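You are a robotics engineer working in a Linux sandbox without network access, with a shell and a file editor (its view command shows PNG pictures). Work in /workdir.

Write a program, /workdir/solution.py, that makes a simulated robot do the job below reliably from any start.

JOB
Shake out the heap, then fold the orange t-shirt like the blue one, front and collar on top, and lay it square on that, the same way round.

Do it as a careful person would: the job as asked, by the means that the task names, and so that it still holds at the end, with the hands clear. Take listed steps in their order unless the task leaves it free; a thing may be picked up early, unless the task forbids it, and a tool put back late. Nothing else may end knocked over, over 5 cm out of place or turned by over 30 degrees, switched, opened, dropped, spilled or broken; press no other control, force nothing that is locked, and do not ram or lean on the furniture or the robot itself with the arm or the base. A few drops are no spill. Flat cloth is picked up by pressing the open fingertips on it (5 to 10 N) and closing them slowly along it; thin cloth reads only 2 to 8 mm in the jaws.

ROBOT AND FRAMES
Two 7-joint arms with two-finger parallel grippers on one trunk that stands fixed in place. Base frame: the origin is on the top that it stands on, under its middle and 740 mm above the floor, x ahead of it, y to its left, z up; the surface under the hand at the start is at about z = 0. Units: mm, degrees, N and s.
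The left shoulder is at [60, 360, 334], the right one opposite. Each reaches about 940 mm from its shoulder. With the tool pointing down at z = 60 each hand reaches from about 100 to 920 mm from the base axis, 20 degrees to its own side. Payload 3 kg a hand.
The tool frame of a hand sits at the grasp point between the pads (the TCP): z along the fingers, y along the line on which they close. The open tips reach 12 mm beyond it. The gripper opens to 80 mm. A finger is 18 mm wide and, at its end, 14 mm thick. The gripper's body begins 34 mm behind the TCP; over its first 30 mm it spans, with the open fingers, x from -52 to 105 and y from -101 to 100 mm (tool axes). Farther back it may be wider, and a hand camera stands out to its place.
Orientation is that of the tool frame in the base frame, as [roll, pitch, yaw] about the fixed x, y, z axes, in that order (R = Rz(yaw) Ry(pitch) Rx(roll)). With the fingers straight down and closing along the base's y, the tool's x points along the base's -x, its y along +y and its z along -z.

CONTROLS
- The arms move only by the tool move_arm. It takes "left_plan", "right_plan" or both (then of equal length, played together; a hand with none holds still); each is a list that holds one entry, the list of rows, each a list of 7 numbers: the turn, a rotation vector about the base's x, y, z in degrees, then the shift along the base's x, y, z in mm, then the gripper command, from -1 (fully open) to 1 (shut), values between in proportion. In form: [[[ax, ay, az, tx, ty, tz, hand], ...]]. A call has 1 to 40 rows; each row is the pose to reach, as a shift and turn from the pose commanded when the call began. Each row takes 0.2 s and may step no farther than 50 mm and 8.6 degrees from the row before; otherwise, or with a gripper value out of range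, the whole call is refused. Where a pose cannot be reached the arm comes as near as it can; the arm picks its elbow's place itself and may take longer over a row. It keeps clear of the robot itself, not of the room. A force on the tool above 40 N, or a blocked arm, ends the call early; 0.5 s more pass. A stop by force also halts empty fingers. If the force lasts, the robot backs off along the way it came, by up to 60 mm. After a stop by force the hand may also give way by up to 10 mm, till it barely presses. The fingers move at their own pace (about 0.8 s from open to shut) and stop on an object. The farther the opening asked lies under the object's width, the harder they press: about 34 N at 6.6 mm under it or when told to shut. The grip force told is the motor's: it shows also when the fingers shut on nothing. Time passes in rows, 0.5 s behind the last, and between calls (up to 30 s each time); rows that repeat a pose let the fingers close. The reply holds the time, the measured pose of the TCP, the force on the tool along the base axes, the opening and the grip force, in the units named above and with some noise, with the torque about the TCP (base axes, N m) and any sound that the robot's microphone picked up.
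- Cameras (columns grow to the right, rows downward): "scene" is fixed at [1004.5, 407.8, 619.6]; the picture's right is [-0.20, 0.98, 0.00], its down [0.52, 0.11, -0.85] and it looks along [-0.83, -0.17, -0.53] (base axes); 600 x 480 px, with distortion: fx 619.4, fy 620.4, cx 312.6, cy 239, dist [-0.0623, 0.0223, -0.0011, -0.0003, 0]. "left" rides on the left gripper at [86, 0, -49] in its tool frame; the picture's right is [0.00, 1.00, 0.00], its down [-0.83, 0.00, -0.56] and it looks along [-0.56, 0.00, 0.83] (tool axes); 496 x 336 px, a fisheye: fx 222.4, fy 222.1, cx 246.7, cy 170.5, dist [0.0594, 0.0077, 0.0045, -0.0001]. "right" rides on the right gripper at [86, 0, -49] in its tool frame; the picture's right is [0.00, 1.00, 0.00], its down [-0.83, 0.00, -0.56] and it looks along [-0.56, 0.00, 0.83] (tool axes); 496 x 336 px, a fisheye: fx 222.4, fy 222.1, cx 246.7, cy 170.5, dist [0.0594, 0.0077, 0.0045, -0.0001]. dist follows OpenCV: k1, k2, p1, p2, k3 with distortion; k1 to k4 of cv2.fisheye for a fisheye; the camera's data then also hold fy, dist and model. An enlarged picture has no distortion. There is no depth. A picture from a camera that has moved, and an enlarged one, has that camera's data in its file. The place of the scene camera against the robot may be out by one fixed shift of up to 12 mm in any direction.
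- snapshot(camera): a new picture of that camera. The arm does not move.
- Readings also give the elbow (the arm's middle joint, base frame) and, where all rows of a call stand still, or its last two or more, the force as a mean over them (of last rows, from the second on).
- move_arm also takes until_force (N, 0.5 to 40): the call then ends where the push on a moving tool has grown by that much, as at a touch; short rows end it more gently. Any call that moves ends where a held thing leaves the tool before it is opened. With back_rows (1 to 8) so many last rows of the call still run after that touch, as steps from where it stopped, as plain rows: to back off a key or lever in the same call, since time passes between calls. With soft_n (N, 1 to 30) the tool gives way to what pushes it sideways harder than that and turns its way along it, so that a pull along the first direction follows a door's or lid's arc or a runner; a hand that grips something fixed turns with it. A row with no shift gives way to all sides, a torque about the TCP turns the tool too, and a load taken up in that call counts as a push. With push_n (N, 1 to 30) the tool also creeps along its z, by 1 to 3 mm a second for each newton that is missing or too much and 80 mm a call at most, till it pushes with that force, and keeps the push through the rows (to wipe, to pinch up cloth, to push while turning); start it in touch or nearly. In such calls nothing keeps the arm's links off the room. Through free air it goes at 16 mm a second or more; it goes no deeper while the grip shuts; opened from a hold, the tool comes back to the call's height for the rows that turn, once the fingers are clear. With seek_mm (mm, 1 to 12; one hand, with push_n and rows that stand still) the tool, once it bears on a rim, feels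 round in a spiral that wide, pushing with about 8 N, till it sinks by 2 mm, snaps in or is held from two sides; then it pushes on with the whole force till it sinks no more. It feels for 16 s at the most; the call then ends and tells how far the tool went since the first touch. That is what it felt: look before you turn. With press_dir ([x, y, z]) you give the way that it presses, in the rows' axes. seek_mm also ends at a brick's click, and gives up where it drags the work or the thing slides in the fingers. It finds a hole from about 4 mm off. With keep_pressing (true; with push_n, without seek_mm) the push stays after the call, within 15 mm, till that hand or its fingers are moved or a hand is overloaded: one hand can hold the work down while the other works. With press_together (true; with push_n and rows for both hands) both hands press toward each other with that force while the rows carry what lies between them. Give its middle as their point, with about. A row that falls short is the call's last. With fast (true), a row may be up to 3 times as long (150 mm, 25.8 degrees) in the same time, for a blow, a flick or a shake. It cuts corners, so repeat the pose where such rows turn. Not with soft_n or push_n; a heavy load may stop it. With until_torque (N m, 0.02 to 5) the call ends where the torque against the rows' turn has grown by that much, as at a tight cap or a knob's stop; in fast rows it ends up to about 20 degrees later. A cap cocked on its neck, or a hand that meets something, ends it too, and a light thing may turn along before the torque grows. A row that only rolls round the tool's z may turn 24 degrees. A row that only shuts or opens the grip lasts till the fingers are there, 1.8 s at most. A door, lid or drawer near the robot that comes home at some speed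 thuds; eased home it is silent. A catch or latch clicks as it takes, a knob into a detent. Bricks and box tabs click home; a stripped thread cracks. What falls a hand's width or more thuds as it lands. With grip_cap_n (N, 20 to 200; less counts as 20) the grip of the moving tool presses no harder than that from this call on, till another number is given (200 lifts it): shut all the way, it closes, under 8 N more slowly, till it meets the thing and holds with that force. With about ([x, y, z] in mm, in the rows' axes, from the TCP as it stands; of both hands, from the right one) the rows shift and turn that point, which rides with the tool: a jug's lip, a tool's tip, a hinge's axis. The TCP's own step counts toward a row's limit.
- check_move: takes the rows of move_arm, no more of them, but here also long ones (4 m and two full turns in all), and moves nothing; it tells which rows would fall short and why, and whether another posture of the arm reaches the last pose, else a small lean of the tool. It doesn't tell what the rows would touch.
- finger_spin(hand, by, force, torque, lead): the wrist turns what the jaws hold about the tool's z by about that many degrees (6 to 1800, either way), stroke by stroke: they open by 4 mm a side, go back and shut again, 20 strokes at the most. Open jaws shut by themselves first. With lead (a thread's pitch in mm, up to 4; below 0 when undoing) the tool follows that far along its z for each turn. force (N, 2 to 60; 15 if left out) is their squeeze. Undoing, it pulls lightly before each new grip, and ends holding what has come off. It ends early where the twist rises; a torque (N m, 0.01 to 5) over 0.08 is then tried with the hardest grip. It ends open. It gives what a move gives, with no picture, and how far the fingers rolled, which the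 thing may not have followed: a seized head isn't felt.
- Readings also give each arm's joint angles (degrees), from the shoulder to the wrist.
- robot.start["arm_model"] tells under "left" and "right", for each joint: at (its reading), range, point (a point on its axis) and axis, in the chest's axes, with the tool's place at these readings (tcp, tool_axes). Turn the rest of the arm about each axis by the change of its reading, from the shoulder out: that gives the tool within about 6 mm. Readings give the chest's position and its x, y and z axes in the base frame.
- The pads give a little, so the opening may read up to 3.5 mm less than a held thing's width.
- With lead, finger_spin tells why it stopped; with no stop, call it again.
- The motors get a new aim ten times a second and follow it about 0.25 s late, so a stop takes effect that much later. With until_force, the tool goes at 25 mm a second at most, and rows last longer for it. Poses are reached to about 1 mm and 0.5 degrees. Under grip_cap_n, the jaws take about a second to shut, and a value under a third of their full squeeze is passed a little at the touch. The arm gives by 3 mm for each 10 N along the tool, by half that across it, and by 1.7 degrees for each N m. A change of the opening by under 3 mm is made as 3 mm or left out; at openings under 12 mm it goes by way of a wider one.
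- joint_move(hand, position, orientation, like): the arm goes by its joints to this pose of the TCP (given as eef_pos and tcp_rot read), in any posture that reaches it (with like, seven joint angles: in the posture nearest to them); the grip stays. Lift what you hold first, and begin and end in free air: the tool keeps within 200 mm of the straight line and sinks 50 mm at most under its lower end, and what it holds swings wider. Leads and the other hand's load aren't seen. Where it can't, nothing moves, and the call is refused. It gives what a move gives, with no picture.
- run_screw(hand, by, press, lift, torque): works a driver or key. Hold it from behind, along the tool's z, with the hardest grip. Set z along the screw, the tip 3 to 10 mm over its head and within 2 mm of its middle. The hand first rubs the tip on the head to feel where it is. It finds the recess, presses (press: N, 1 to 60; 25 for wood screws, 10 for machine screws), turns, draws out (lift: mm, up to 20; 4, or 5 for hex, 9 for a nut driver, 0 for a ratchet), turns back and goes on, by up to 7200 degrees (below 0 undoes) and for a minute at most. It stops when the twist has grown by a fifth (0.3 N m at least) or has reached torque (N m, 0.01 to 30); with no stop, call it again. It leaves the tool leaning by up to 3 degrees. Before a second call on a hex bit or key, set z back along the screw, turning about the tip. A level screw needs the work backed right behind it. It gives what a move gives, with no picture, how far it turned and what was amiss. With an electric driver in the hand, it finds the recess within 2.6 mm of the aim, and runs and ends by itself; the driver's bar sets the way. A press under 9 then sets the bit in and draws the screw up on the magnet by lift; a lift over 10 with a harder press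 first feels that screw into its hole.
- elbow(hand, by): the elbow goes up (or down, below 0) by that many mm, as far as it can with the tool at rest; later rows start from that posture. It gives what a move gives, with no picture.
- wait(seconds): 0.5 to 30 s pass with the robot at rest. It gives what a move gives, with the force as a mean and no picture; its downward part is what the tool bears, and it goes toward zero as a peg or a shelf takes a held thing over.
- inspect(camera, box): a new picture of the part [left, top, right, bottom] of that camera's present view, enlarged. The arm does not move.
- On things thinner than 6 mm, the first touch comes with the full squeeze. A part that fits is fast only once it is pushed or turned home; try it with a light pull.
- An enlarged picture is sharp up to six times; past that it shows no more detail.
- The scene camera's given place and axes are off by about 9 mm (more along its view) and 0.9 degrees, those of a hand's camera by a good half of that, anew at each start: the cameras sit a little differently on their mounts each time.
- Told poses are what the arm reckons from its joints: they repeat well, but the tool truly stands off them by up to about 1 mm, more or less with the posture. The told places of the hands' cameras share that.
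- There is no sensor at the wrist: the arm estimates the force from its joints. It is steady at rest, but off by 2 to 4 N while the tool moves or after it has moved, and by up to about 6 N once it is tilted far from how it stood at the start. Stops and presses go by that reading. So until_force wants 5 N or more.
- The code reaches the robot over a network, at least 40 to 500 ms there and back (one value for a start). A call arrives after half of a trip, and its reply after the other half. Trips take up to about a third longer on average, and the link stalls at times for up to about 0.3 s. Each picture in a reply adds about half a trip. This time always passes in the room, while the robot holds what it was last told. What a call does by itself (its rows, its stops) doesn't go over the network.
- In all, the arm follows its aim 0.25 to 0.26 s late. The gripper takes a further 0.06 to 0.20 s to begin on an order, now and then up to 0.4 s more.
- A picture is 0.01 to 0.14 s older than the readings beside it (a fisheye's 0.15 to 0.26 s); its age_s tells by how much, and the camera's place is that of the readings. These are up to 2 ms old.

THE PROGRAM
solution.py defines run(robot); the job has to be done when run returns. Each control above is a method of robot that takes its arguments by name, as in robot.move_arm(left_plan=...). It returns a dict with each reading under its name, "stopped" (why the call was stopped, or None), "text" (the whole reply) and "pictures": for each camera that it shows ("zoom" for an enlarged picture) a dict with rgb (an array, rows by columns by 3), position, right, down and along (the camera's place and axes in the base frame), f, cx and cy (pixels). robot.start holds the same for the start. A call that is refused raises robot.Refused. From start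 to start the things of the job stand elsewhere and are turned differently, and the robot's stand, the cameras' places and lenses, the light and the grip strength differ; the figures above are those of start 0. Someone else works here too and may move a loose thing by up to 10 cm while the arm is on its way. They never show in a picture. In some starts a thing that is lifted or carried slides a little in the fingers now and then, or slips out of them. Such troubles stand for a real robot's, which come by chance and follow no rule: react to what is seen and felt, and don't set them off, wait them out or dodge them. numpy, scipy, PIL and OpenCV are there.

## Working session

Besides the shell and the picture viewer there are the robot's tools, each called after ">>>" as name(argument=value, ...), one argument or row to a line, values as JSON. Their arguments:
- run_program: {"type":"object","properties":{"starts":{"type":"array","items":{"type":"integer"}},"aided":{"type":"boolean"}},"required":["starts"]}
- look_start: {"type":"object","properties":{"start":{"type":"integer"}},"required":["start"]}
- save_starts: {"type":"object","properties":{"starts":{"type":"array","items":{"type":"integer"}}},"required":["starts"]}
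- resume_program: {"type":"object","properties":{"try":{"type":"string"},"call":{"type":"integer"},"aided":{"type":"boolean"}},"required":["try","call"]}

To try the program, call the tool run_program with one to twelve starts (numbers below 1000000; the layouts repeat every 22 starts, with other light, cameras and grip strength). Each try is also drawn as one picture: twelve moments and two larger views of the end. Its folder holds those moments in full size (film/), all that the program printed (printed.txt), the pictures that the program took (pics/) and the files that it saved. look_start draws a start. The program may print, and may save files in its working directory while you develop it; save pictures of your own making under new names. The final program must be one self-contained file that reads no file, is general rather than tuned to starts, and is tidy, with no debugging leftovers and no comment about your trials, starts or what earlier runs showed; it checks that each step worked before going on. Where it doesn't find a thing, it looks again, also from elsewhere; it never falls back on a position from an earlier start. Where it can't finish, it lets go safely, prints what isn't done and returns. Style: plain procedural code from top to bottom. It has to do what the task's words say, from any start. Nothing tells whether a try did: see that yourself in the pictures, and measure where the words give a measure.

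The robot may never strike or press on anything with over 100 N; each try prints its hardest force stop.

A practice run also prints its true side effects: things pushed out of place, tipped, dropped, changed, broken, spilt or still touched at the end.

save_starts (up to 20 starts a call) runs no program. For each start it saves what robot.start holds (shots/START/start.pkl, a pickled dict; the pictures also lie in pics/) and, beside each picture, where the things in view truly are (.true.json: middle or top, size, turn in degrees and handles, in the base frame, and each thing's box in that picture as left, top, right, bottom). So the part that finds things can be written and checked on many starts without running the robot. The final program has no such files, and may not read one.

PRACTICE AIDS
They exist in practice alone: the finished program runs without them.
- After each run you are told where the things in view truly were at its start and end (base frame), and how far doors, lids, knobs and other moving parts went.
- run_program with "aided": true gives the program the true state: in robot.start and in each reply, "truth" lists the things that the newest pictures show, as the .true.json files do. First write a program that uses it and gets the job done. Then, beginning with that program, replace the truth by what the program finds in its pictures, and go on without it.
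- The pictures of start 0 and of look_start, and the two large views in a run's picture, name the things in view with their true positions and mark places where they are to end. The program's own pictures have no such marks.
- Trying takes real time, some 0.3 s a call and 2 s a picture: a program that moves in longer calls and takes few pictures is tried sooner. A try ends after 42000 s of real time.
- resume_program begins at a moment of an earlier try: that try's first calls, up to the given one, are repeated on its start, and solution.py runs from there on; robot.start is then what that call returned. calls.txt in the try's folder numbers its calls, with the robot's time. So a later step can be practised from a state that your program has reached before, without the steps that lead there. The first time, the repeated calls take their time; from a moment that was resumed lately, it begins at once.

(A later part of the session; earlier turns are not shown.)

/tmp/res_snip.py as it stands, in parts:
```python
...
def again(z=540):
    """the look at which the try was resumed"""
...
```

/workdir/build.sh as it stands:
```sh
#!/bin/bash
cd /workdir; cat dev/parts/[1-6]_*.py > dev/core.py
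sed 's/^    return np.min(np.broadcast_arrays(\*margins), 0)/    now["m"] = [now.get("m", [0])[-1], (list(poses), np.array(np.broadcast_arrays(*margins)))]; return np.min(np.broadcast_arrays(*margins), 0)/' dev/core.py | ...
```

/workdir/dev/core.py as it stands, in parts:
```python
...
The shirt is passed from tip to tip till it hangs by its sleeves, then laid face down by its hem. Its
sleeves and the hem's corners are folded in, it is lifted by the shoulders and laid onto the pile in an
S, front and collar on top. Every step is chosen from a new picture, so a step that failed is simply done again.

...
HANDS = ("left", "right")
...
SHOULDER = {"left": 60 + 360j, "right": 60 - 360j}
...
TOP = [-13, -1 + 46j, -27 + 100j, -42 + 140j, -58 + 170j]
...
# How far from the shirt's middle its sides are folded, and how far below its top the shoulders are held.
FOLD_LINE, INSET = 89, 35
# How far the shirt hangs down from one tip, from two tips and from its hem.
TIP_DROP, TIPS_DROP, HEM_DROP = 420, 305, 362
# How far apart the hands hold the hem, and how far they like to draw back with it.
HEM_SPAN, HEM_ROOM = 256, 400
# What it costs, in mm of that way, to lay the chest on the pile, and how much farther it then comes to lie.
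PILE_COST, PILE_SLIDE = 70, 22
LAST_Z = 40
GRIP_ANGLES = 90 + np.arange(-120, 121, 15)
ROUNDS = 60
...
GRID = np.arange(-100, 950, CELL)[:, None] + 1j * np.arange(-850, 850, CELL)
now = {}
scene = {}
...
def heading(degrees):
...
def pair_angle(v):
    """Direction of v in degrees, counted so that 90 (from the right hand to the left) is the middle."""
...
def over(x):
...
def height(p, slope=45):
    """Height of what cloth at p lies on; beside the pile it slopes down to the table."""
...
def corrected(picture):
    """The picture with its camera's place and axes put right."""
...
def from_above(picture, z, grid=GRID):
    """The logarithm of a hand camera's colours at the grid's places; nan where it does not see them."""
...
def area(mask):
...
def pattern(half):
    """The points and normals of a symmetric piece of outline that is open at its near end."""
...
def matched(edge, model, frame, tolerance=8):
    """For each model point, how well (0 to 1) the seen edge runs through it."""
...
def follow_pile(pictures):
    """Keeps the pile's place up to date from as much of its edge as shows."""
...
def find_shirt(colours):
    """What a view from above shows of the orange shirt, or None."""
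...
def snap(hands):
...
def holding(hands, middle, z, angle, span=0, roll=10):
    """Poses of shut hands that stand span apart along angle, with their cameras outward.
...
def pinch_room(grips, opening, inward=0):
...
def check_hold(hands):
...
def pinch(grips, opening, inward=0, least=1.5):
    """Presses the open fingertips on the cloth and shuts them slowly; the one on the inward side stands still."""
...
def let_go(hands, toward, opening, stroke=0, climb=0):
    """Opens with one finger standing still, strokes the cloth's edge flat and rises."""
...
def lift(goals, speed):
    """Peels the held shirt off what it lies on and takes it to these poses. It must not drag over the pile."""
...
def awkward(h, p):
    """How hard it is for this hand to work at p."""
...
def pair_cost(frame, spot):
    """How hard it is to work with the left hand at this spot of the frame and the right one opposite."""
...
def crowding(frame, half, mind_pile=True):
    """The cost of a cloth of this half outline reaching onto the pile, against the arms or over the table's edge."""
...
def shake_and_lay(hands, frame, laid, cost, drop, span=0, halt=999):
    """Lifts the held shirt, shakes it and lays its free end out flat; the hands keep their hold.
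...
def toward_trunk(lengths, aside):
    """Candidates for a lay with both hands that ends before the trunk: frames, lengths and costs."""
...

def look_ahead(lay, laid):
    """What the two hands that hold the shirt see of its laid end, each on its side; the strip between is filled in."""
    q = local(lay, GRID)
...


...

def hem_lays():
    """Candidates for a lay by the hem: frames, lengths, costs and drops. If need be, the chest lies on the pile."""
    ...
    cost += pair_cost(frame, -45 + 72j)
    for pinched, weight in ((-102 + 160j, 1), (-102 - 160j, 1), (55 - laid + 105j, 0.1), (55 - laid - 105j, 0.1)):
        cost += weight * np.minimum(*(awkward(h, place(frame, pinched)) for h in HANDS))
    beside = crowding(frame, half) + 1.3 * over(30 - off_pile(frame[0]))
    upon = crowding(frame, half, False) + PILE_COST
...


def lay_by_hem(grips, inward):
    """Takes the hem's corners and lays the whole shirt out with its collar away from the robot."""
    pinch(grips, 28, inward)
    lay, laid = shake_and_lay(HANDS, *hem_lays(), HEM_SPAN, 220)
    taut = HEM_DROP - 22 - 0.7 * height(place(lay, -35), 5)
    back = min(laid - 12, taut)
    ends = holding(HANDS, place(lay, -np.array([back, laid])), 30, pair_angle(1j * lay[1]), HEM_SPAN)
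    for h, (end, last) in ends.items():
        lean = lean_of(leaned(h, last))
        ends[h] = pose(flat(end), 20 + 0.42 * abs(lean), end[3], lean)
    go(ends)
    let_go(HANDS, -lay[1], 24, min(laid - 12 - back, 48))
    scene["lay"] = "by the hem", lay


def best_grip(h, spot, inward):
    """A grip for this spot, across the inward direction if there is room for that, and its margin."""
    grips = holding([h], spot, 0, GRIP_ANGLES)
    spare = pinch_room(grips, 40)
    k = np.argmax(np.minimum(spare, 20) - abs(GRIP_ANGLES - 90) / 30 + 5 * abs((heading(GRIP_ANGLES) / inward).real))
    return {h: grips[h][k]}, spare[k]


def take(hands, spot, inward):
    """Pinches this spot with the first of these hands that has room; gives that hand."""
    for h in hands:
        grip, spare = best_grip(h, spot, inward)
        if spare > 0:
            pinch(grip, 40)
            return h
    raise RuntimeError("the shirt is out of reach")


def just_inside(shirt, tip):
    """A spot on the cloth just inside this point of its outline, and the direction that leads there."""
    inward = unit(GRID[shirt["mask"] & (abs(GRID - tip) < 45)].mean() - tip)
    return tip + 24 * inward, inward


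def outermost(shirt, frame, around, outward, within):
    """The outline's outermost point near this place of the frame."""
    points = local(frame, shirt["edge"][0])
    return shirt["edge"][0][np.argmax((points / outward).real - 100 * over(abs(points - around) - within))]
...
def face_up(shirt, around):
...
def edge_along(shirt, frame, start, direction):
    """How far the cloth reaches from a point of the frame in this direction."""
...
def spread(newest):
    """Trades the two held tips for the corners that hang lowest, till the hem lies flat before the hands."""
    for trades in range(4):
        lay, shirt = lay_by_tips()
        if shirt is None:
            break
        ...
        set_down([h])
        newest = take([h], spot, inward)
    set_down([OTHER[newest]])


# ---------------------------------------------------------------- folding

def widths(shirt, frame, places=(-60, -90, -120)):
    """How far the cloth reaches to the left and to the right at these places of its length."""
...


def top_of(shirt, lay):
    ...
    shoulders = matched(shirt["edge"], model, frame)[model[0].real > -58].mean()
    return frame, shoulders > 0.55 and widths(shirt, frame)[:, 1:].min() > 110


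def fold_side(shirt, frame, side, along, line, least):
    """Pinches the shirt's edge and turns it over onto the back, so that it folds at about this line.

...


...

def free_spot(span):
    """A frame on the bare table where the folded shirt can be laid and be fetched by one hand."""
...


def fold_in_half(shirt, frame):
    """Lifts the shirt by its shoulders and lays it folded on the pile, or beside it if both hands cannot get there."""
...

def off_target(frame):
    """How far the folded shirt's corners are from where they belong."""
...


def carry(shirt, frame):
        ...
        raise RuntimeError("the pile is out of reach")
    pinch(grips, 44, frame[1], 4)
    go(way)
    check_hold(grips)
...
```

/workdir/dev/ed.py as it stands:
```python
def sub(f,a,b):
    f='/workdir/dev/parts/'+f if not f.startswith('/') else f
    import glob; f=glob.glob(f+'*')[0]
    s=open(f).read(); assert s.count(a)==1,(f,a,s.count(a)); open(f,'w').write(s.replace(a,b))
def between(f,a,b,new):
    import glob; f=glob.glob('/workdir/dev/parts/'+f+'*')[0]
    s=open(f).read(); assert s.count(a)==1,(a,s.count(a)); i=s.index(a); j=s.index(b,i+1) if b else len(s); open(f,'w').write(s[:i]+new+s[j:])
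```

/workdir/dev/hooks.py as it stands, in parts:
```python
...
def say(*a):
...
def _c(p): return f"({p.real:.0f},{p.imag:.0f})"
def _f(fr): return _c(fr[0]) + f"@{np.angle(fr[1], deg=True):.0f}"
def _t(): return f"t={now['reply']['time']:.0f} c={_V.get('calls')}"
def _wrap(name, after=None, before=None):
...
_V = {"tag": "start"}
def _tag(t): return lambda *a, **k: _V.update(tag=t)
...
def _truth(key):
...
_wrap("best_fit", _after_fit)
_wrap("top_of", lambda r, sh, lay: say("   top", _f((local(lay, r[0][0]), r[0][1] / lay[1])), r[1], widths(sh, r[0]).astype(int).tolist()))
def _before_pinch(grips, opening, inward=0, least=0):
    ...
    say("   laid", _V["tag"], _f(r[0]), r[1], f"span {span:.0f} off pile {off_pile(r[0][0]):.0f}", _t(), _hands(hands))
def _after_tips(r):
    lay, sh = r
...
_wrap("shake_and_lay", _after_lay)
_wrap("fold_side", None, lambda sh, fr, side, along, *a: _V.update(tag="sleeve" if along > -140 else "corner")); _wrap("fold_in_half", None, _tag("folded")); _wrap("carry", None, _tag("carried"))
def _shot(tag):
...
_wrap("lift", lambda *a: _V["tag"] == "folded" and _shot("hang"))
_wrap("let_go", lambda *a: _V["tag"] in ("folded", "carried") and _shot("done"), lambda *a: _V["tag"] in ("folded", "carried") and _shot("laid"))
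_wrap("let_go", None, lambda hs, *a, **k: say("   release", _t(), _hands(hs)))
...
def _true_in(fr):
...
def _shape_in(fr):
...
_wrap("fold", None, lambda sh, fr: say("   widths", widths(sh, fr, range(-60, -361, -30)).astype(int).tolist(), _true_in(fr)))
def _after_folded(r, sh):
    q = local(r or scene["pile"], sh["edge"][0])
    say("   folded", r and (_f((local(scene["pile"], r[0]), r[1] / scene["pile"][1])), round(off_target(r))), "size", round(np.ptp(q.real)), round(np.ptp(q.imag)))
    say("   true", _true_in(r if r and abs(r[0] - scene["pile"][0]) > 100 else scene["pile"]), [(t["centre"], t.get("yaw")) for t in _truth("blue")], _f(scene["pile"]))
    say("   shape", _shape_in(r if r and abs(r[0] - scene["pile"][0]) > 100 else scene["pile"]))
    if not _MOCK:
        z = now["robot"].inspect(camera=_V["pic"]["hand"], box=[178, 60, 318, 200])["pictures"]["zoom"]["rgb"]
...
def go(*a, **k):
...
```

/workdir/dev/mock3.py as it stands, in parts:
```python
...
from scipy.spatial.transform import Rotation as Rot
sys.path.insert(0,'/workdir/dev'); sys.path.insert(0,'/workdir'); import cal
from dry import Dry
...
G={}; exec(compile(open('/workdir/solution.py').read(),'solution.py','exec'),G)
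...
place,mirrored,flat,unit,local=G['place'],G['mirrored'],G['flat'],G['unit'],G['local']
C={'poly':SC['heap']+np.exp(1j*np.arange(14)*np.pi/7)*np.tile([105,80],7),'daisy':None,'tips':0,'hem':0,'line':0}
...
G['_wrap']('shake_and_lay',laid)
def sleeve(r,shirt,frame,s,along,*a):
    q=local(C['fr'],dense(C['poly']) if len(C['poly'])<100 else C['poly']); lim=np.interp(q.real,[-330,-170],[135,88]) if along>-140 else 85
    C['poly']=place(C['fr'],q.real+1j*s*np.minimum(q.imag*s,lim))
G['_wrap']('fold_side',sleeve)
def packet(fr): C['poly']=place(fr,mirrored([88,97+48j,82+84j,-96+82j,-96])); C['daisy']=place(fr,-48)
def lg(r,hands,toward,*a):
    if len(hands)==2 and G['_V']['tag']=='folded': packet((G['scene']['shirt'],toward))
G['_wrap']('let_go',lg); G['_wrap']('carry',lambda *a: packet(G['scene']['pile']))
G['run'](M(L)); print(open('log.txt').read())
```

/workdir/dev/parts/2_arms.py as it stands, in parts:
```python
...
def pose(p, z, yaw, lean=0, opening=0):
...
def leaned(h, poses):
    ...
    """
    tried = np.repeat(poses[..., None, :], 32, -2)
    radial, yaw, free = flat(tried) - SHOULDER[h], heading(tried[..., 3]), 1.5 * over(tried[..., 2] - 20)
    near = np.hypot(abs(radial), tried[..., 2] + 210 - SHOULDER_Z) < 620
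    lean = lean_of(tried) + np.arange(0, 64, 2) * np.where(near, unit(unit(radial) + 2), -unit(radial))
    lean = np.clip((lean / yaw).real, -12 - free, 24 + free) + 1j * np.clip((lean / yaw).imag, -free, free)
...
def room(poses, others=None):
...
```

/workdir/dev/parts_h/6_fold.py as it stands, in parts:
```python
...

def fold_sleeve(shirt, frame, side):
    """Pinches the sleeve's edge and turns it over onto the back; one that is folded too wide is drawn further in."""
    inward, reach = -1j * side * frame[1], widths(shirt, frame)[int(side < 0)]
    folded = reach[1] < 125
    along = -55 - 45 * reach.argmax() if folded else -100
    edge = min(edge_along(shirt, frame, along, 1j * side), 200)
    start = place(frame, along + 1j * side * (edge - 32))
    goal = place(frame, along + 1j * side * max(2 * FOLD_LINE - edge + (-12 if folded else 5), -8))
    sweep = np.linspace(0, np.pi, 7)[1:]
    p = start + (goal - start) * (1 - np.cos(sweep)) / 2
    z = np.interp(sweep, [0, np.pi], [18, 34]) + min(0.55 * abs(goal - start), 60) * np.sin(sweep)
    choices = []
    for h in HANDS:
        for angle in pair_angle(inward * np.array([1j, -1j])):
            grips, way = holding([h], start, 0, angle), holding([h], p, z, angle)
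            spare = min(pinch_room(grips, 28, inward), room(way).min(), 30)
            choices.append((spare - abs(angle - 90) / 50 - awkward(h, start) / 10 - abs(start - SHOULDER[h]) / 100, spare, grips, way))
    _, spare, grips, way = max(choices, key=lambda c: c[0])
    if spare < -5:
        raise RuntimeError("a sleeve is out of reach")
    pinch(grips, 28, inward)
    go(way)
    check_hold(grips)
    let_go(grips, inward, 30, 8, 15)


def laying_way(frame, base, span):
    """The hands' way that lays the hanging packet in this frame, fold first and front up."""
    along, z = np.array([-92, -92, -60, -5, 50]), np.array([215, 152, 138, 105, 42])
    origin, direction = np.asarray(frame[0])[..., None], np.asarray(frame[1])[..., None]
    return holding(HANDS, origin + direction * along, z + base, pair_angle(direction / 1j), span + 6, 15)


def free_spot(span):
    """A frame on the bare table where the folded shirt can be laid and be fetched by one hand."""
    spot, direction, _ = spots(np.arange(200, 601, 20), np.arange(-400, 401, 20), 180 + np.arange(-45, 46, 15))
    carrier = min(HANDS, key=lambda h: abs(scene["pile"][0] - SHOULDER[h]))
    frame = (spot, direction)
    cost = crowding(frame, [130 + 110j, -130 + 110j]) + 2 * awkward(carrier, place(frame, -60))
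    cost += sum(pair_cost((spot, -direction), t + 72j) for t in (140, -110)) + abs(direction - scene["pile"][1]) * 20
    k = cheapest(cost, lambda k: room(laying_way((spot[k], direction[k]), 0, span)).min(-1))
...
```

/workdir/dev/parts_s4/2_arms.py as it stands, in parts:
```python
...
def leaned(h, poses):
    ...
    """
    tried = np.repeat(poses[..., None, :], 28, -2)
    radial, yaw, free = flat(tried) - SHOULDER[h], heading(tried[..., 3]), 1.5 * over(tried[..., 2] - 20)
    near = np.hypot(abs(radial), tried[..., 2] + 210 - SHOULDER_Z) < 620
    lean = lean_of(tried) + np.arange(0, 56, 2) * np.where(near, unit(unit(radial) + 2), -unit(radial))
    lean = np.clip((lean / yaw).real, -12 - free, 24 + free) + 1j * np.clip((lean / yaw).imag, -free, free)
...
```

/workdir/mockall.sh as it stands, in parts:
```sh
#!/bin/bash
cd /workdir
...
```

```bash
cd /workdir; python3 - <<'E'
import sys; sys.path.insert(0,'/workdir/dev')
from ed import *
sub('2_','poses[..., None, :], 32, -2','poses[..., None, :], 28, -2')
sub('2_','np.arange(0, 64, 2)','np.arange(0, 56, 2)')
sub('1_','FOLD_LINE, INSET = 89, 35','FOLD_LINE, INSET = 83, 33')
sub('1_','LAST_Z = 40\n','')
sub('1_','''sleeves and the hem's corners are folded in, it is lifted by the shoulders and laid onto the pile in an
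S, front and collar on top. Every step is chosen from a new picture, so a step that failed is simply done again.''',
'''sleeves are folded across the back, it is lifted by the shoulders, so that its sides close behind it, and laid
onto the pile in an S, front and collar on top. Every step is chosen from a new picture, so a step that failed
is simply done again.''')
# ---- spreading
between('5_','def look_ahead','def hem_lays','''def look_ahead(lay):
    """What the two hands that hold the shirt see of its laid end, each on its side; the strip between is filled in."""
    q, hand = local(lay, GRID), local(lay, flat(now["left"]))
    grid = place(lay, q.real + 1j * np.where(q.imag > 0, 1, -1) * np.maximum(abs(q.imag), 45))
    left, right = (from_above(corrected(p), height(grid) + 4, grid) for p in snap(HANDS))
    colours = np.where(q.imag[..., None] * hand.imag > 0, left, right)
    colours[q.real < hand.real + 25] = np.nan
    return find_shirt(colours)


def lay_by_tips(span):
    """Lays out what hangs below the two held tips; gives the frame of that and what the hands see of it."""
    frame, laid, cost = toward_trunk(np.array([120, 135, 150]), 90)
    cost += crowding(frame, [28, 28 + 150j, -90 + 170j, -190 + 170j]) + pair_cost(frame, -30 + 128j)
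    cost += 2 * abs(np.angle(frame[1], deg=True)) + abs(frame[0].imag) / 2
    lay = shake_and_lay(HANDS, frame, laid, cost, TIPS_DROP, span)[0]
    return lay, look_ahead(lay)


''')
sub('5_','''    for pinched, weight in ((-102 + 160j, 1), (-102 - 160j, 1), (55 - laid + 105j, 0.1), (55 - laid - 105j, 0.1)):
        cost += weight * np.minimum(*(awkward(h, place(frame, pinched)) for h in HANDS))
''','''    for sleeve in (-102 + 170j, -102 - 170j):
        cost += np.minimum(*(awkward(h, place(frame, sleeve)) for h in HANDS))
''')
sub('5_','''    for trades in range(4):
        lay, shirt = lay_by_tips()
''','''    span = TIPS_SPAN
    for trades in range(4):
        lay, shirt = lay_by_tips(span)
''')
sub('5_','''        newest = take([h], spot, inward)
''','''        newest = take([h], spot, inward)
        between = np.hypot(TIPS_DROP + points[corner].real - 24, span / 2 + abs(points[corner].imag))
        span = np.clip(between - 30, 200, TIPS_SPAN)
''')
sub('1_','''# How far apart the hands hold the hem, and how far they like to draw back with it.
HEM_SPAN, HEM_ROOM = 256, 400''','''# How far apart the hands hold two tips at most and the hem, and how far they like to draw back with the hem.
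TIPS_SPAN, HEM_SPAN, HEM_ROOM = 355, 256, 400''')
# ---- folding
between('6_','def fold_side','def free_spot','''def fold_sleeve(shirt, frame, side):
    """Pinches the sleeve's end and lays it across the back, a little toward the collar; the side folds with it."""
    inward, sweep = -1j * side * frame[1], np.linspace(0, np.pi, 7)[1:]
    choices = []
    for along in (-93, -105, -117, -129, -141):
        for short in (0, 18, 36):
            aside = edge_along(shirt, frame, along, 1j * side) - 32 - short
            start = place(frame, along + 1j * side * aside)
            far = 2 * (aside + 6 - FOLD_LINE) + 0.55 * height(place(frame, along))
            goal = start + far * (inward + 0.07 * frame[1])
            p = start + (goal - start) * (1 - np.cos(sweep)) / 2
            z = np.interp(sweep, [0, np.pi], [height(start, 5) + 18, height(goal) + 30]) + min(0.55 * far, 60) * np.sin(sweep)
            for h in HANDS:
                for angle in pair_angle(inward * np.array([1j, -1j])):
                    grips, way = holding([h], start, 0, angle), holding([h], p, z, angle)
                    spare = min(pinch_room(grips, 28, inward), room(way).min(), 20)
                    effort = abs(angle - 90) / 50 + awkward(h, start) / 20 + abs(start - SHOULDER[h]) / 100
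                    effort += 0.4 * abs(along + 105) + 0.5 * short + over(120 - aside)
                    choices.append((spare - 5 * over(-spare) - effort, spare, grips, way))
    _, spare, grips, way = max(choices, key=lambda c: c[0])
    if spare < -5:
        raise RuntimeError("the sleeve is out of reach")
    pinch(grips, 28, inward)
    go(way)
    check_hold(grips)
    let_go(grips, inward, 30, 8, 15)


def by_shoulders(frame, along, z, span):
    """Poses of the hands that hold the shoulders of a shirt which is to lie folded in this frame."""
    origin, direction = np.asarray(frame[0])[..., None], np.asarray(frame[1])[..., None]
    return holding(HANDS, origin + direction * along, z, pair_angle(direction / 1j), np.maximum(span, 124), 15)


def s_way(frame, base, span, shift=0):
    """The hands' way that lays the hanging shirt in this frame: hem first (shifted so), then the chest back over it."""
    along = np.array([50, 50, -48, -116, -144, -114, -44, 10, 41]) + shift * np.array([1, 1, 1, 1, 1, 0.7, 0.3, 0, 0])
    z = np.array([405, 365, 295, 210, 165, 180, 160, 108, 42])
    return by_shoulders(frame, along, z + base, span + np.array([0, 0, 0, 0, 0, 3, 6, 10, 10]))


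''')
between('6_','    pinch(grips, 28, inward)\n    scene["lay"] = None, None','def off_target','''    pinch(grips, 28, inward)
    scene["lay"] = None, None
    lift({h: way[0] for h, way in s_way(spot or scene["pile"], base, span).items()}, 45)
    follow_pile([corrected(p) for p in snap(HANDS)])
    lay_folded(spot or scene["pile"], base, span)


def lay_folded(frame, base, span):
    """Lays the lower half, anew if it lands off its place, then the upper half, and strokes the collar flat."""
    scene["shirt"], shift = frame[0], 0
    for tries_left in (2, 1, 0):
        ways = s_way(frame, base, span, shift)
        go({h: way[:5] for h, way in ways.items()})
        check_hold(HANDS)
        lower = look_ahead(frame)
        if lower is None or not tries_left:
            break
        left, right = widths(lower, frame, (-30, 0, 30)).mean(1)
        miss = np.mean([edge_along(lower, frame, aside, 1) for aside in (50j, -50j)]) - 78 + 0.5j * (left - right)
        if abs(miss.real) < 14 and abs(miss.imag) < 10:
            break
        shift -= miss / max(1, abs(miss) / 25)
        go({h: way[3::-1] for h, way in ways.items()})
    go({h: way[5:] for h, way in ways.items()})
    check_hold(HANDS)
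    along, z = np.array([37, 27, 27, 27, 62, 96, 96, 96]), np.array([42, 42, 42, 29, 29, 29, 80, 140])
    ways = by_shoulders(frame, along, z + base, span + 10)
    go({h: way + pose(0, 0, 0, 0, np.r_[12, [24] * 7]) for h, way in ways.items()}, anyway=True)
    scene["lay"] = "folded", None


def fold(shirt, frame):
    """Does the next fold of the shirt that lies face down in this frame. False if it no longer lends itself to that."""
    collar = pattern(TOP)
    in_place = matched(shirt["edge"], collar, frame)[abs(collar[0].imag) < 70].mean() > 0.4
    reaches = widths(shirt, frame, np.arange(-60, -131, -10))
    scene["folds"] += 1
    if not in_place or reaches.min() < 58 or scene["folds"] > 4:
        return False
    sides = [side for side, reach in zip((1, -1), reaches) if reach.max() > 125]
    for side in sides:
        fold_sleeve(shirt, frame, side)
    if not sides:
        fold_in_half(shirt, frame)
    return True


def folded_frame(shirt):
    """The frame of the shirt if it lies neatly folded, front up, else None."""
    if not face_up(shirt, shirt["middle"]) or not 0.7 < area(shirt["mask"]) / 32000 < 1.4:
        return None
    points, normals = shirt["edge"]
    turn = heading(cv2.minAreaRect(np.c_[points.real, points.imag].astype("f4"))[2]) * 1j ** np.arange(4)
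    direction = turn[np.argmax(((shirt["middle"] - shirt["print"].mean()) / turn).real)]
    q = points / direction
    low, high = (np.percentile(q.real, k) + 1j * np.percentile(q.imag, k) for k in (2, 98))
    frame, size = ((low + high) / 2 * direction, direction), high - low
    filled = area(shirt["mask"]) / (size.real * size.imag)
    jutting = max((points / d).real.max() - np.median((points / d).real[(normals / d).real > 0.7]) for d in turn)
    print_at = local(frame, shirt["print"].mean())
    sized = abs(size.real - 192) < 20 and abs(size.imag - 170) < 22
    return frame if sized and filled > 0.85 and jutting < 16 and abs(print_at.imag) < 22 else None


''')
sub('6_','''    pinch(grips, 44, frame[1], 4)
    go(way)''','''    pinch(grips, 44, frame[1], 4)
    go(way, 30)''')
sub('6_','def widths(shirt, frame, places=(-60, -90, -120)):','def widths(shirt, frame, places):')
sub('6_','widths(shirt, frame)[:, 1:].min() > 110','widths(shirt, frame, (-90, -120)).min() > 110')
H='/workdir/dev/hooks.py'
sub(H,'widths(sh, r[0]).astype','widths(sh, r[0], (-60, -90, -120)).astype')
sub(H,'''_wrap("fold_side", None, lambda sh, fr, side, along, *a: _V.update(tag="sleeve" if along > -140 else "corner"));''','''_wrap("fold_sleeve", None, _tag("sleeve"));''')
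sub(H,'''_wrap("let_go", lambda *a: _V["tag"] in ("folded", "carried") and _shot("done"), lambda *a: _V["tag"] in ("folded", "carried") and _shot("laid"))''',
'''_wrap("lay_folded", lambda *a: _shot("done")); _wrap("carry", lambda *a: _shot("done"))
def _after_ahead(sh, frame):
    if _V["tag"] != "folded": return
    z = height(frame[0]) + 8; g = place(frame, 1.0 * (np.arange(160, -161, -1)[:, None] + 1j * np.arange(160, -161, -1)))
    a, b = (from_above(corrected(p), z, g) for p in _V["snap"])
    im = np.clip(np.exp(np.nan_to_num(np.where(local(frame, g)[..., None].imag < 0, a, b))) * 1.4, 0, 255).astype("u1")
    for k in (-84, 84): im[::4, 160 - k] = 255
    for k in (-95, 95): im[160 - k, ::4] = 255
    _V["k"] = _V.get("k", 0) + 1; cv2.imwrite(f"x_{_V['k']:02d}mid.png", im[..., ::-1])
    say("   mid", _t(), sh and (widths(sh, frame, (-30, 0, 30, 55)).astype(int).tolist(), [int(edge_along(sh, frame, a, 1)) for a in (50j, -50j)]), _true_in(frame))
_wrap("look_ahead", _after_ahead)''')
sub(H,'''def _after_folded(r, sh):
    q = local(r or scene["pile"], sh["edge"][0])
    say("   folded", r and (_f((local(scene["pile"], r[0]), r[1] / scene["pile"][1])), round(off_target(r))), "size", round(np.ptp(q.real)), round(np.ptp(q.imag)))
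    say("   true", _true_in(r if r and abs(r[0] - scene["pile"][0]) > 100 else scene["pile"]), [(t["centre"], t.get("yaw")) for t in _truth("blue")], _f(scene["pile"]))
    say("   shape", _shape_in(r if r and abs(r[0] - scene["pile"][0]) > 100 else scene["pile"]))
''','''def _packet(sh):
    points, normals = sh["edge"]
    turn = heading(cv2.minAreaRect(np.c_[points.real, points.imag].astype("f4"))[2]) * 1j ** np.arange(4)
    direction = turn[np.argmax(((sh["middle"] - (sh["print"].mean() if len(sh["print"]) else 0)) / turn).real)]
    q = points / direction
    low, high = (np.percentile(q.real, k) + 1j * np.percentile(q.imag, k) for k in (2, 98))
    jut = [round((points / d).real.max() - np.median((points / d).real[(normals / d).real > 0.7])) for d in direction * 1j ** np.arange(4)]
    return ((low + high) / 2 * direction, direction), high - low, jut
def _after_folded(r, sh):
    fr, size, jut = _packet(sh); far = abs(fr[0] - scene["pile"][0]) > 100
    say("   folded", "OK" if r else "NO", "size", _c(size), "fill", round(area(sh["mask"]) / (size.real * size.imag), 2), "jut", jut, "at", _f((local(scene["pile"], fr[0]), fr[1] / scene["pile"][1])), round(off_target(fr)))
    say("   true", _true_in(fr if far else scene["pile"]), _shape_in(fr if far else scene["pile"]), [(t["centre"], t.get("yaw")) for t in _truth("blue")], _f(scene["pile"]))
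''')
M='/workdir/dev/mock3.py'
sub(M,'''def sleeve(r,shirt,frame,s,along,*a):''','''def sleeve(r,shirt,frame,s,along=-100):''')
sub(M,"G['_wrap']('fold_side',sleeve)","G['_wrap']('fold_sleeve',sleeve)")
sub(M,'''def lg(r,hands,toward,*a):
    if len(hands)==2 and G['_V']['tag']=='folded': packet((G['scene']['shirt'],toward))
G['_wrap']('let_go',lg);''','''def low(fr,*a): C['poly']=place(fr,mirrored([80,80+80j,-110+80j,-110])+14j*VAR); C['daisy']=None
G['_wrap']('lay_folded',lambda r,fr,*a: packet(fr),low);''')
E
cat > dev/once.py <<'E'
# practice only: stop after so many folds; carry even a packet that the check rejects
FOLDS_WANTED = 1
_wrap("fold_in_half", lambda *a: _V.update(folds=_V.get("folds", 0) + 1))
def _enough(*a):
    if _V.get("folds", 0) >= FOLDS_WANTED: raise SystemExit
_wrap("take_tip", None, _enough)
_strict = folded_frame
def folded_frame(sh):
    r = _strict(sh); fr = _packet(sh)[0]
    if _V["tag"] == "carried" and not (r and off_target(r) < 20): raise SystemExit
    return r or (fr if abs(fr[0] - scene["pile"][0]) > 100 else None)
E
./build.sh dev/once.py; FACES=1 ./mockall.sh 0 3 10 1 2>&1 | cut -c1-220; grep -E "mid |folded" /tmp/mock_0_1.txt | cut -c1-200
```

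```text
1282 dev/core.py
== 0 1: start line  end t=61 c=39 real=7
TypeError: _after_tips() takes 1 positional argument but 2 were given
== 3 1: start line  end t=64 c=40 real=8
TypeError: _after_tips() takes 1 positional argument but 2 were given
== 10 1: start line  end t=62 c=39 real=9
TypeError: _after_tips() takes 1 positional argument but 2 were given
== 1 1: start line  end t=62 c=39 real=10
TypeError: _after_tips() takes 1 positional argument but 2 were given
L1 t=24 c=19 real=5 step=start mid (396,242) area 26 print 0 whole True held []
L2 t=45 c=29 real=6 step=line mid (320,64) area 32 print 0 whole False held ['left']
```

```bash
cd /workdir && grep -n "_after_tips" dev/hooks.py && sed -i 's/def _after_tips(r):/def _after_tips(r, *a):/' dev/hooks.py && cat dev/hooks.py && cat dev/once.py && cat build.sh && cat mockall.sh
```

```text
83:def _after_tips(r):
170:_wrap("lay_by_tips", _after_tips)


# ======== dev hooks
import os, time, pickle, traceback
_T0 = time.time(); _N = [0]
_MOCK = os.environ.get("MOCKDIR")
LIMIT = float(os.environ.get("LIMIT", 420))
def say(*a):
    with open("log.txt", "a") as f: f.write(" ".join(map(str, a)) + "\n")
print = say
def _c(p): return f"({p.real:.0f},{p.imag:.0f})"
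def _f(fr): return _c(fr[0]) + f"@{np.angle(fr[1], deg=True):.0f}"
def _t(): return f"t={now['reply']['time']:.0f} c={_V.get('calls')}"
def _wrap(name, after=None, before=None):
    f = globals()[name]
    def g(*a, **k):
        if before: before(*a, **k)
        r = f(*a, **k)
        if after: after(r, *a, **k)
        return r
    globals()[name] = g
_V = {"tag": "start"}
def _tag(t): return lambda *a, **k: _V.update(tag=t)
def _save():
    if "im" in _V: cv2.imwrite(_V["name"], _V["im"][::-1, ::-1, ::-1])
def _px(p): q = (np.asarray(p) - _V["o"]) / 1.5; return np.stack([q.imag, q.real], -1).round().astype("i4")
def _dots(P, c):
    for q in _px(P): cv2.circle(_V["im"], tuple(map(int, q)), 0, c)
def _truth(key):
    return [t for t in _V.get("truth") or [] if key in t["name"]]
def _after_follow(r, pics):
    _V["pic"] = pics[0]
    if len(pics) > 1: say("   hang", _true_in((np.mean([flat(now[h]) for h in HANDS]), 1j * unit(flat(now["left"]) - flat(now["right"])))))
    if abs(_V.get("pile", 0) - scene["pile"][0]) > 4: say("   pile", _f(scene["pile"]), [(t["centre"], t.get("yaw")) for t in _truth("blue") + _truth("yellow")]); _V["pile"] = scene["pile"][0]
_wrap("follow_pile", _after_follow)
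def _marks(sh):
    if sh: _dots(sh["edge"][0], (0, 255, 0))
    _dots(even_outline(place(scene["pile"], mirrored(FOLDED)))[0][::2], (255, 255, 255))
    if "last" in _V: _dots(place(_V["last"], np.r_[np.arange(-60, 61, 6) * 1j, -np.arange(0, 90, 6)]), (120, 120, 255))
    for t in _truth("orange"):
        if "own_corners" in t:
            for k, q in enumerate(_px(flat(np.array(t["own_corners"] + [t["neck"]])))): cv2.putText(_V["im"], "o", (int(q[0]) - 4, int(q[1]) + 3), 0, 0.45, [(255, 0, 255), (255, 0, 255), (0, 0, 0), (0, 0, 0), (255, 255, 255)][k], 1)
    _save()
    if abs(_V.get("blue", 0) - (b := sum(flat(np.array(t["centre"])) for t in _truth("blue")))) > 3 and b: _V["blue"] = b; say("   blue at", _c(b), [t.get("yaw") for t in _truth("blue")])
def _after_look(sh, p, z=0):
    _N[0] += 1
    c = sh["middle"] if sh else p
    _V["o"] = c - 300 - 300j; g = _V["o"] + 1.5 * (np.arange(400)[:, None] + 1j * np.arange(400))
    _V["im"] = np.clip(np.exp(np.nan_to_num(from_above(_V["pic"], height(g) + 4, g))) * 1.4, 0, 255).astype("u1")
    _V["name"] = f"v_{_N[0]:02d}.png"
    pickle.dump({"pic": _V["pic"], "scene": dict(scene), "truth": _V.get("truth"), "last": _V.get("last"), "call0": _V.get("call0", 0), "now": {h: now[h] for h in HANDS}}, open(f"s_{_N[0]:02d}.pkl", "wb"))
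    _marks(sh)
    say(f"L{_N[0]} {_t()} real={time.time()-_T0:.0f} step={_V['tag']}", sh and f"mid {_c(sh['middle'])} area {area(sh['mask'])/1000:.0f} print {len(sh['print'])*CELL**2:.0f} whole {sh['whole']} held {shut_hands()}")
_wrap("glance", _after_look)
def _after_fit(r, sh, model, dirs):
    if r[0] > 0.62: _dots(place(r[1], model[0]), (80, 200, 255)); _save()
    say(f"   fit {len(model[0])} {r[0]:.2f} {_f(r[1])}")
_wrap("best_fit", _after_fit)
_wrap("top_of", lambda r, sh, lay: say("   top", _f((local(lay, r[0][0]), r[0][1] / lay[1])), r[1], widths(sh, r[0], (-60, -90, -120)).astype(int).tolist()))
def _before_pinch(grips, opening, inward=0, least=0):
    if "im" in _V:
        for h, g in grips.items():
            d = 1j * heading(g[3]) * opening / 2; m = flat(g) - inward * opening / 2
            cv2.line(_V["im"], *[tuple(map(int, q)) for q in _px([m - d, m + d])], (255, 255, 0) if h == "left" else (0, 255, 255), 2)
        _save()
    _V["tries"] = []
def _hands(hs): return " ".join(f"{h[0]}{now[h][:6].round().astype(int).tolist()} op {now['reply'][h+'_opening']}" for h in hs)
_wrap("pinch", lambda r, grips, *a, **k: say("   pinch", _t(), _hands(grips), *_V["tries"]), _before_pinch)
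def _after_go(r, ways, speed=45, may_stop=False, **k):
    R = now["reply"]
    if may_stop:
        h = list(ways)[0]; _V["tries"].append(f"[z{R[h+'_eef_pos'][2]} F{R[h+'_wrist_force'][2]:.0f}{' STOP' if R['stopped'] else ''}" if k else f"{R[h+'_opening']}{' STOP' if R['stopped'] else ''}]")
    for h in ways:
        if not _MOCK:
            e = np.linalg.norm(arm_balls(h, now[h])[0][len(HAND_BALLS)] - R[h + "_elbow"])
            if e > 130 and abs(e - _V.get("e", 0)) > 30: _V["e"] = e; say("   elbow off", h, round(e), now[h].round().tolist(), R[h + "_joint angles"])
            q5 = R[h + "_joint angles"][4]
            if abs(q5) > 50 and abs(q5 - _V.get("q5" + h, 0)) > 25: _V["q5" + h] = q5; say("   wrist off", h, now[h].round().tolist(), R[h + "_joint angles"])
_wrap("go", _after_go)
def _after_lay(r, hands, frame, laid, cost, drop, span=0, halt=999):
    _V["last"] = r[0]; _V["tag"] = "hem" if halt < 999 else "line" if len(hands) == 1 else "tips"
    say("   laid", _V["tag"], _f(r[0]), r[1], f"span {span:.0f} off pile {off_pile(r[0][0]):.0f}", _t(), _hands(hands))
def _after_tips(r, *a):
    lay, sh = r
    _N[0] += 1
    _V["o"] = place(lay, -70) - 300 - 300j; g = _V["o"] + 1.5 * (np.arange(400)[:, None] + 1j * np.arange(400))
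    a, b = (from_above(corrected(p), height(g) + 4, g) for p in _V["snap"])
    _V["im"] = np.clip(np.exp(np.nan_to_num(np.where(local(lay, g)[..., None].imag > 0, a, b))) * 1.4, 0, 255).astype("u1")
    _V["name"] = f"v_{_N[0]:02d}.png"
    pickle.dump({"pics": _V["snap"], "scene": dict(scene), "frame": lay, "truth": _V.get("truth"), "now": {h: now[h] for h in HANDS}}, open(f"m_{_N[0]:02d}.pkl", "wb"))
    _marks(sh)
    say(f"L{_N[0]} {_t()} real={time.time()-_T0:.0f} step=held", sh and f"area {area(sh['mask'])/1000:.0f} print {len(sh['print'])*CELL**2:.0f}", _true_in(lay))
_wrap("snap", lambda r, hs: _V.update(snap=r))
_wrap("flat_hem", lambda r, *a: r and say("   flat hem")); _wrap("take_sleeve", None, lambda sh, fr, c: say("   sleeve, crosswise", c))
_wrap("shake_and_lay", _after_lay)
_wrap("fold_sleeve", None, _tag("sleeve")); _wrap("fold_in_half", None, _tag("folded")); _wrap("carry", None, _tag("carried"))
def _shot(tag):
    if _MOCK or not _V.get("film"): return
    p = np.mean([now[h][:3] for h in shut_hands()], 0) - [0, 0, 120] if shut_hands() else in_space(scene["shirt"], 40)
    c = _V["scenecam"]; x, y, d = (p - c["position"]) @ camera_axes(c); r = min(c["f"] * (200 if shut_hands() else 160) / abs(d), 299)
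    u, v = np.clip(c["cx"] + c["f"] * x / d, r, 600 - r), np.clip(c["cy"] + c["f"] * y / d, min(r, 240), 480 - min(r, 240))
    try: z = now["robot"].inspect(camera="scene", box=[max(0, int(u - r)), max(0, int(v - r)), min(600, int(u + r)), min(480, int(v + r))])["pictures"]["zoom"]["rgb"]
    except now["robot"].Refused: return
    _V["k"] = _V.get("k", 0) + 1; cv2.imwrite(f"x_{_V['k']:02d}{tag}.png", z[..., ::-1])
_wrap("lift", lambda *a: _V["tag"] == "folded" and _shot("hang"))
_wrap("lay_folded", lambda *a: _shot("done")); _wrap("carry", lambda *a: _shot("done"))
def _after_ahead(sh, frame):
    if _V["tag"] != "folded": return
    z = height(frame[0]) + 8; g = place(frame, 1.0 * (np.arange(160, -161, -1)[:, None] + 1j * np.arange(160, -161, -1)))
    a, b = (from_above(corrected(p), z, g) for p in _V["snap"])
    im = np.clip(np.exp(np.nan_to_num(np.where(local(frame, g)[..., None].imag < 0, a, b))) * 1.4, 0, 255).astype("u1")
    for k in (-84, 84): im[::4, 160 - k] = 255
    for k in (-95, 95): im[160 - k, ::4] = 255
    _V["k"] = _V.get("k", 0) + 1; cv2.imwrite(f"x_{_V['k']:02d}mid.png", im[..., ::-1])
    say("   mid", _t(), sh and (widths(sh, frame, (-30, 0, 30, 55)).astype(int).tolist(), [int(edge_along(sh, frame, a, 1)) for a in (50j, -50j)]), _true_in(frame))
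_wrap("look_ahead", _after_ahead)
_wrap("let_go", None, lambda hs, *a, **k: say("   release", _t(), _hands(hs)))
_wrap("recover", None, lambda k: say("   recover", _t(), _hands(HANDS), _V.get("tries", "")) or _V.update(tag=_V["tag"].rstrip("X") + "X"))
_wrap("survey", lambda r, *a: say("survey", _t(), r, "pile" in scene and (_f(scene["pile"]), round(scene["pile_top"]), scene["table"][1].round().tolist(), scene["camera_error"].round(1).tolist())))
def _true_in(fr):
    return [np.round(np.c_[local(fr, flat(P)).real, local(fr, flat(P)).imag, P[:, 2]]).astype(int).tolist() for P in [np.array(t["own_corners"] + [t["neck"], t["centre"]]) for t in _truth("orange") if "own_corners" in t]]
def _shape_in(fr):
    return [(np.round(np.c_[local(fr, flat(P)).real, local(fr, flat(P)).imag, P[:, 2]]).astype(int).tolist(), t["top_z"], t["lies_open"]) for t in _truth("orange") for P in [np.array(t["corners"])]]
_wrap("fold", None, lambda sh, fr: say("   widths", widths(sh, fr, range(-60, -361, -30)).astype(int).tolist(), _true_in(fr)))
def _packet(sh):
    points, normals = sh["edge"]
    turn = heading(cv2.minAreaRect(np.c_[points.real, points.imag].astype("f4"))[2]) * 1j ** np.arange(4)
    direction = turn[np.argmax(((sh["middle"] - (sh["print"].mean() if len(sh["print"]) else 0)) / turn).real)]
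    q = points / direction
    low, high = (np.percentile(q.real, k) + 1j * np.percentile(q.imag, k) for k in (2, 98))
    jut = [round((points / d).real.max() - np.median((points / d).real[(normals / d).real > 0.7])) for d in direction * 1j ** np.arange(4)]
    return ((low + high) / 2 * direction, direction), high - low, jut
def _after_folded(r, sh):
    fr, size, jut = _packet(sh); far = abs(fr[0] - scene["pile"][0]) > 100
    say("   folded", "OK" if r else "NO", "size", _c(size), "fill", round(area(sh["mask"]) / (size.real * size.imag), 2), "jut", jut, "at", _f((local(scene["pile"], fr[0]), fr[1] / scene["pile"][1])), round(off_target(fr)))
    say("   true", _true_in(fr if far else scene["pile"]), _shape_in(fr if far else scene["pile"]), [(t["centre"], t.get("yaw")) for t in _truth("blue")], _f(scene["pile"]))
    if not _MOCK:
        z = now["robot"].inspect(camera=_V["pic"]["hand"], box=[178, 60, 318, 200])["pictures"]["zoom"]["rgb"]
        cv2.imwrite(f"z_{_N[0]:02d}.png", z[..., ::-1])
_wrap("folded_frame", _after_folded)
def _before_adv():
    if now["reply"]["time"] - now["robot"].start["time"] > LIMIT + 140 * (scene["lay"][0] in ("by the hem", "face down", "folded")): raise SystemExit
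_wrap("advance", None, _before_adv)
_run = run
class _Spy:
    def __init__(s, r): s.r = r; s.start = r.start; s.Refused = r.Refused; _V["calls"] = 0
    def __getattr__(s, name):
        def f(**k):
            try: out = getattr(s.r, name)(**k)
            except s.Refused as e: say("   REFUSED", name, str(e)[:160], k.get("position", "")); raise
            _V["calls"] += 1
            if "short" in out.get("text", ""): say("   TEXT", out["text"][max(0, out["text"].index("short") - 60):][:260].replace("\n", " "))
            if name == "snapshot": _V["truth"] = out.get("truth")
            return out
        return f
def run(robot):
    if "scene" in robot.start.get("pictures", {}): _V["scenecam"] = robot.start["pictures"]["scene"]; _V["film"] = True
    try: _run(_Spy(robot))
    except SystemExit: say("time limit")
    except Exception: say(traceback.format_exc()[-900:])
    say("end", _t(), f"real={time.time()-_T0:.0f}")
_go = go
def go(*a, **k):
    try: return _go(*a, **k)
    except RuntimeError as e:
        if "no room" in str(e):
            hs, m = now["m"][0]; i, j = np.unravel_index(m.argmin(), m.shape)
            say("   NOROOM", (["arms"] + [h + x for h in hs for x in ("near", "far", "twist", "wristpole", "trunk", "pile")])[i], round(m.min()), f"row {j}/{m.shape[1]}", [f.name for f in traceback.extract_stack() if f.name not in ("g", "go")][-3:])
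        raise
_wrap("lay_by_tips", _after_tips)
# practice only: stop after so many folds; carry even a packet that the check rejects
FOLDS_WANTED = 1
_wrap("fold_in_half", lambda *a: _V.update(folds=_V.get("folds", 0) + 1))
def _enough(*a):
    if _V.get("folds", 0) >= FOLDS_WANTED: raise SystemExit
_wrap("take_tip", None, _enough)
_strict = folded_frame
def folded_frame(sh):
    r = _strict(sh); fr = _packet(sh)[0]
    if _V["tag"] == "carried" and not (r and off_target(r) < 20): raise SystemExit
    return r or (fr if abs(fr[0] - scene["pile"][0]) > 100 else None)
#!/bin/bash
cd /workdir; cat dev/parts/[1-6]_*.py > dev/core.py
sed 's/^    return np.min(np.broadcast_arrays(\*margins), 0)/    now["m"] = [now.get("m", [0])[-1], (list(poses), np.array(np.broadcast_arrays(*margins)))]; return np.min(np.broadcast_arrays(*margins), 0)/' dev/core.py | cat - dev/hooks.py "$@" > solution.py; python3 -m py_compile solution.py && wc -l dev/core.py
#!/bin/bash
cd /workdir
for f in ${FACES:-0 1}; do for l in ${@:-0 1 2 3 5 6 7 9 10 12 14 19}; do echo "$l $f"; done; done | xargs -P2 -L1 sh -c 'timeout 500 python3 dev/mock3.py $0 $1 > /tmp/mock_$0_$1.txt 2>&1'
for f in ${FACES:-0 1}; do for l in ${@:-0 1 2 3 5 6 7 9 10 12 14 19}; do echo "== $l $f: $(grep -o 'step=[a-zX]*' /tmp/mock_${l}_$f.txt | cut -c6- | tr '\n' ' ') $(grep ^end /tmp/mock_${l}_$f.txt)"; grep -E '!!|broken|Error|Not done|letting' /tmp/mock_${l}_$f.txt | cut -c1-170 | uniq | head -4; done; done
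```

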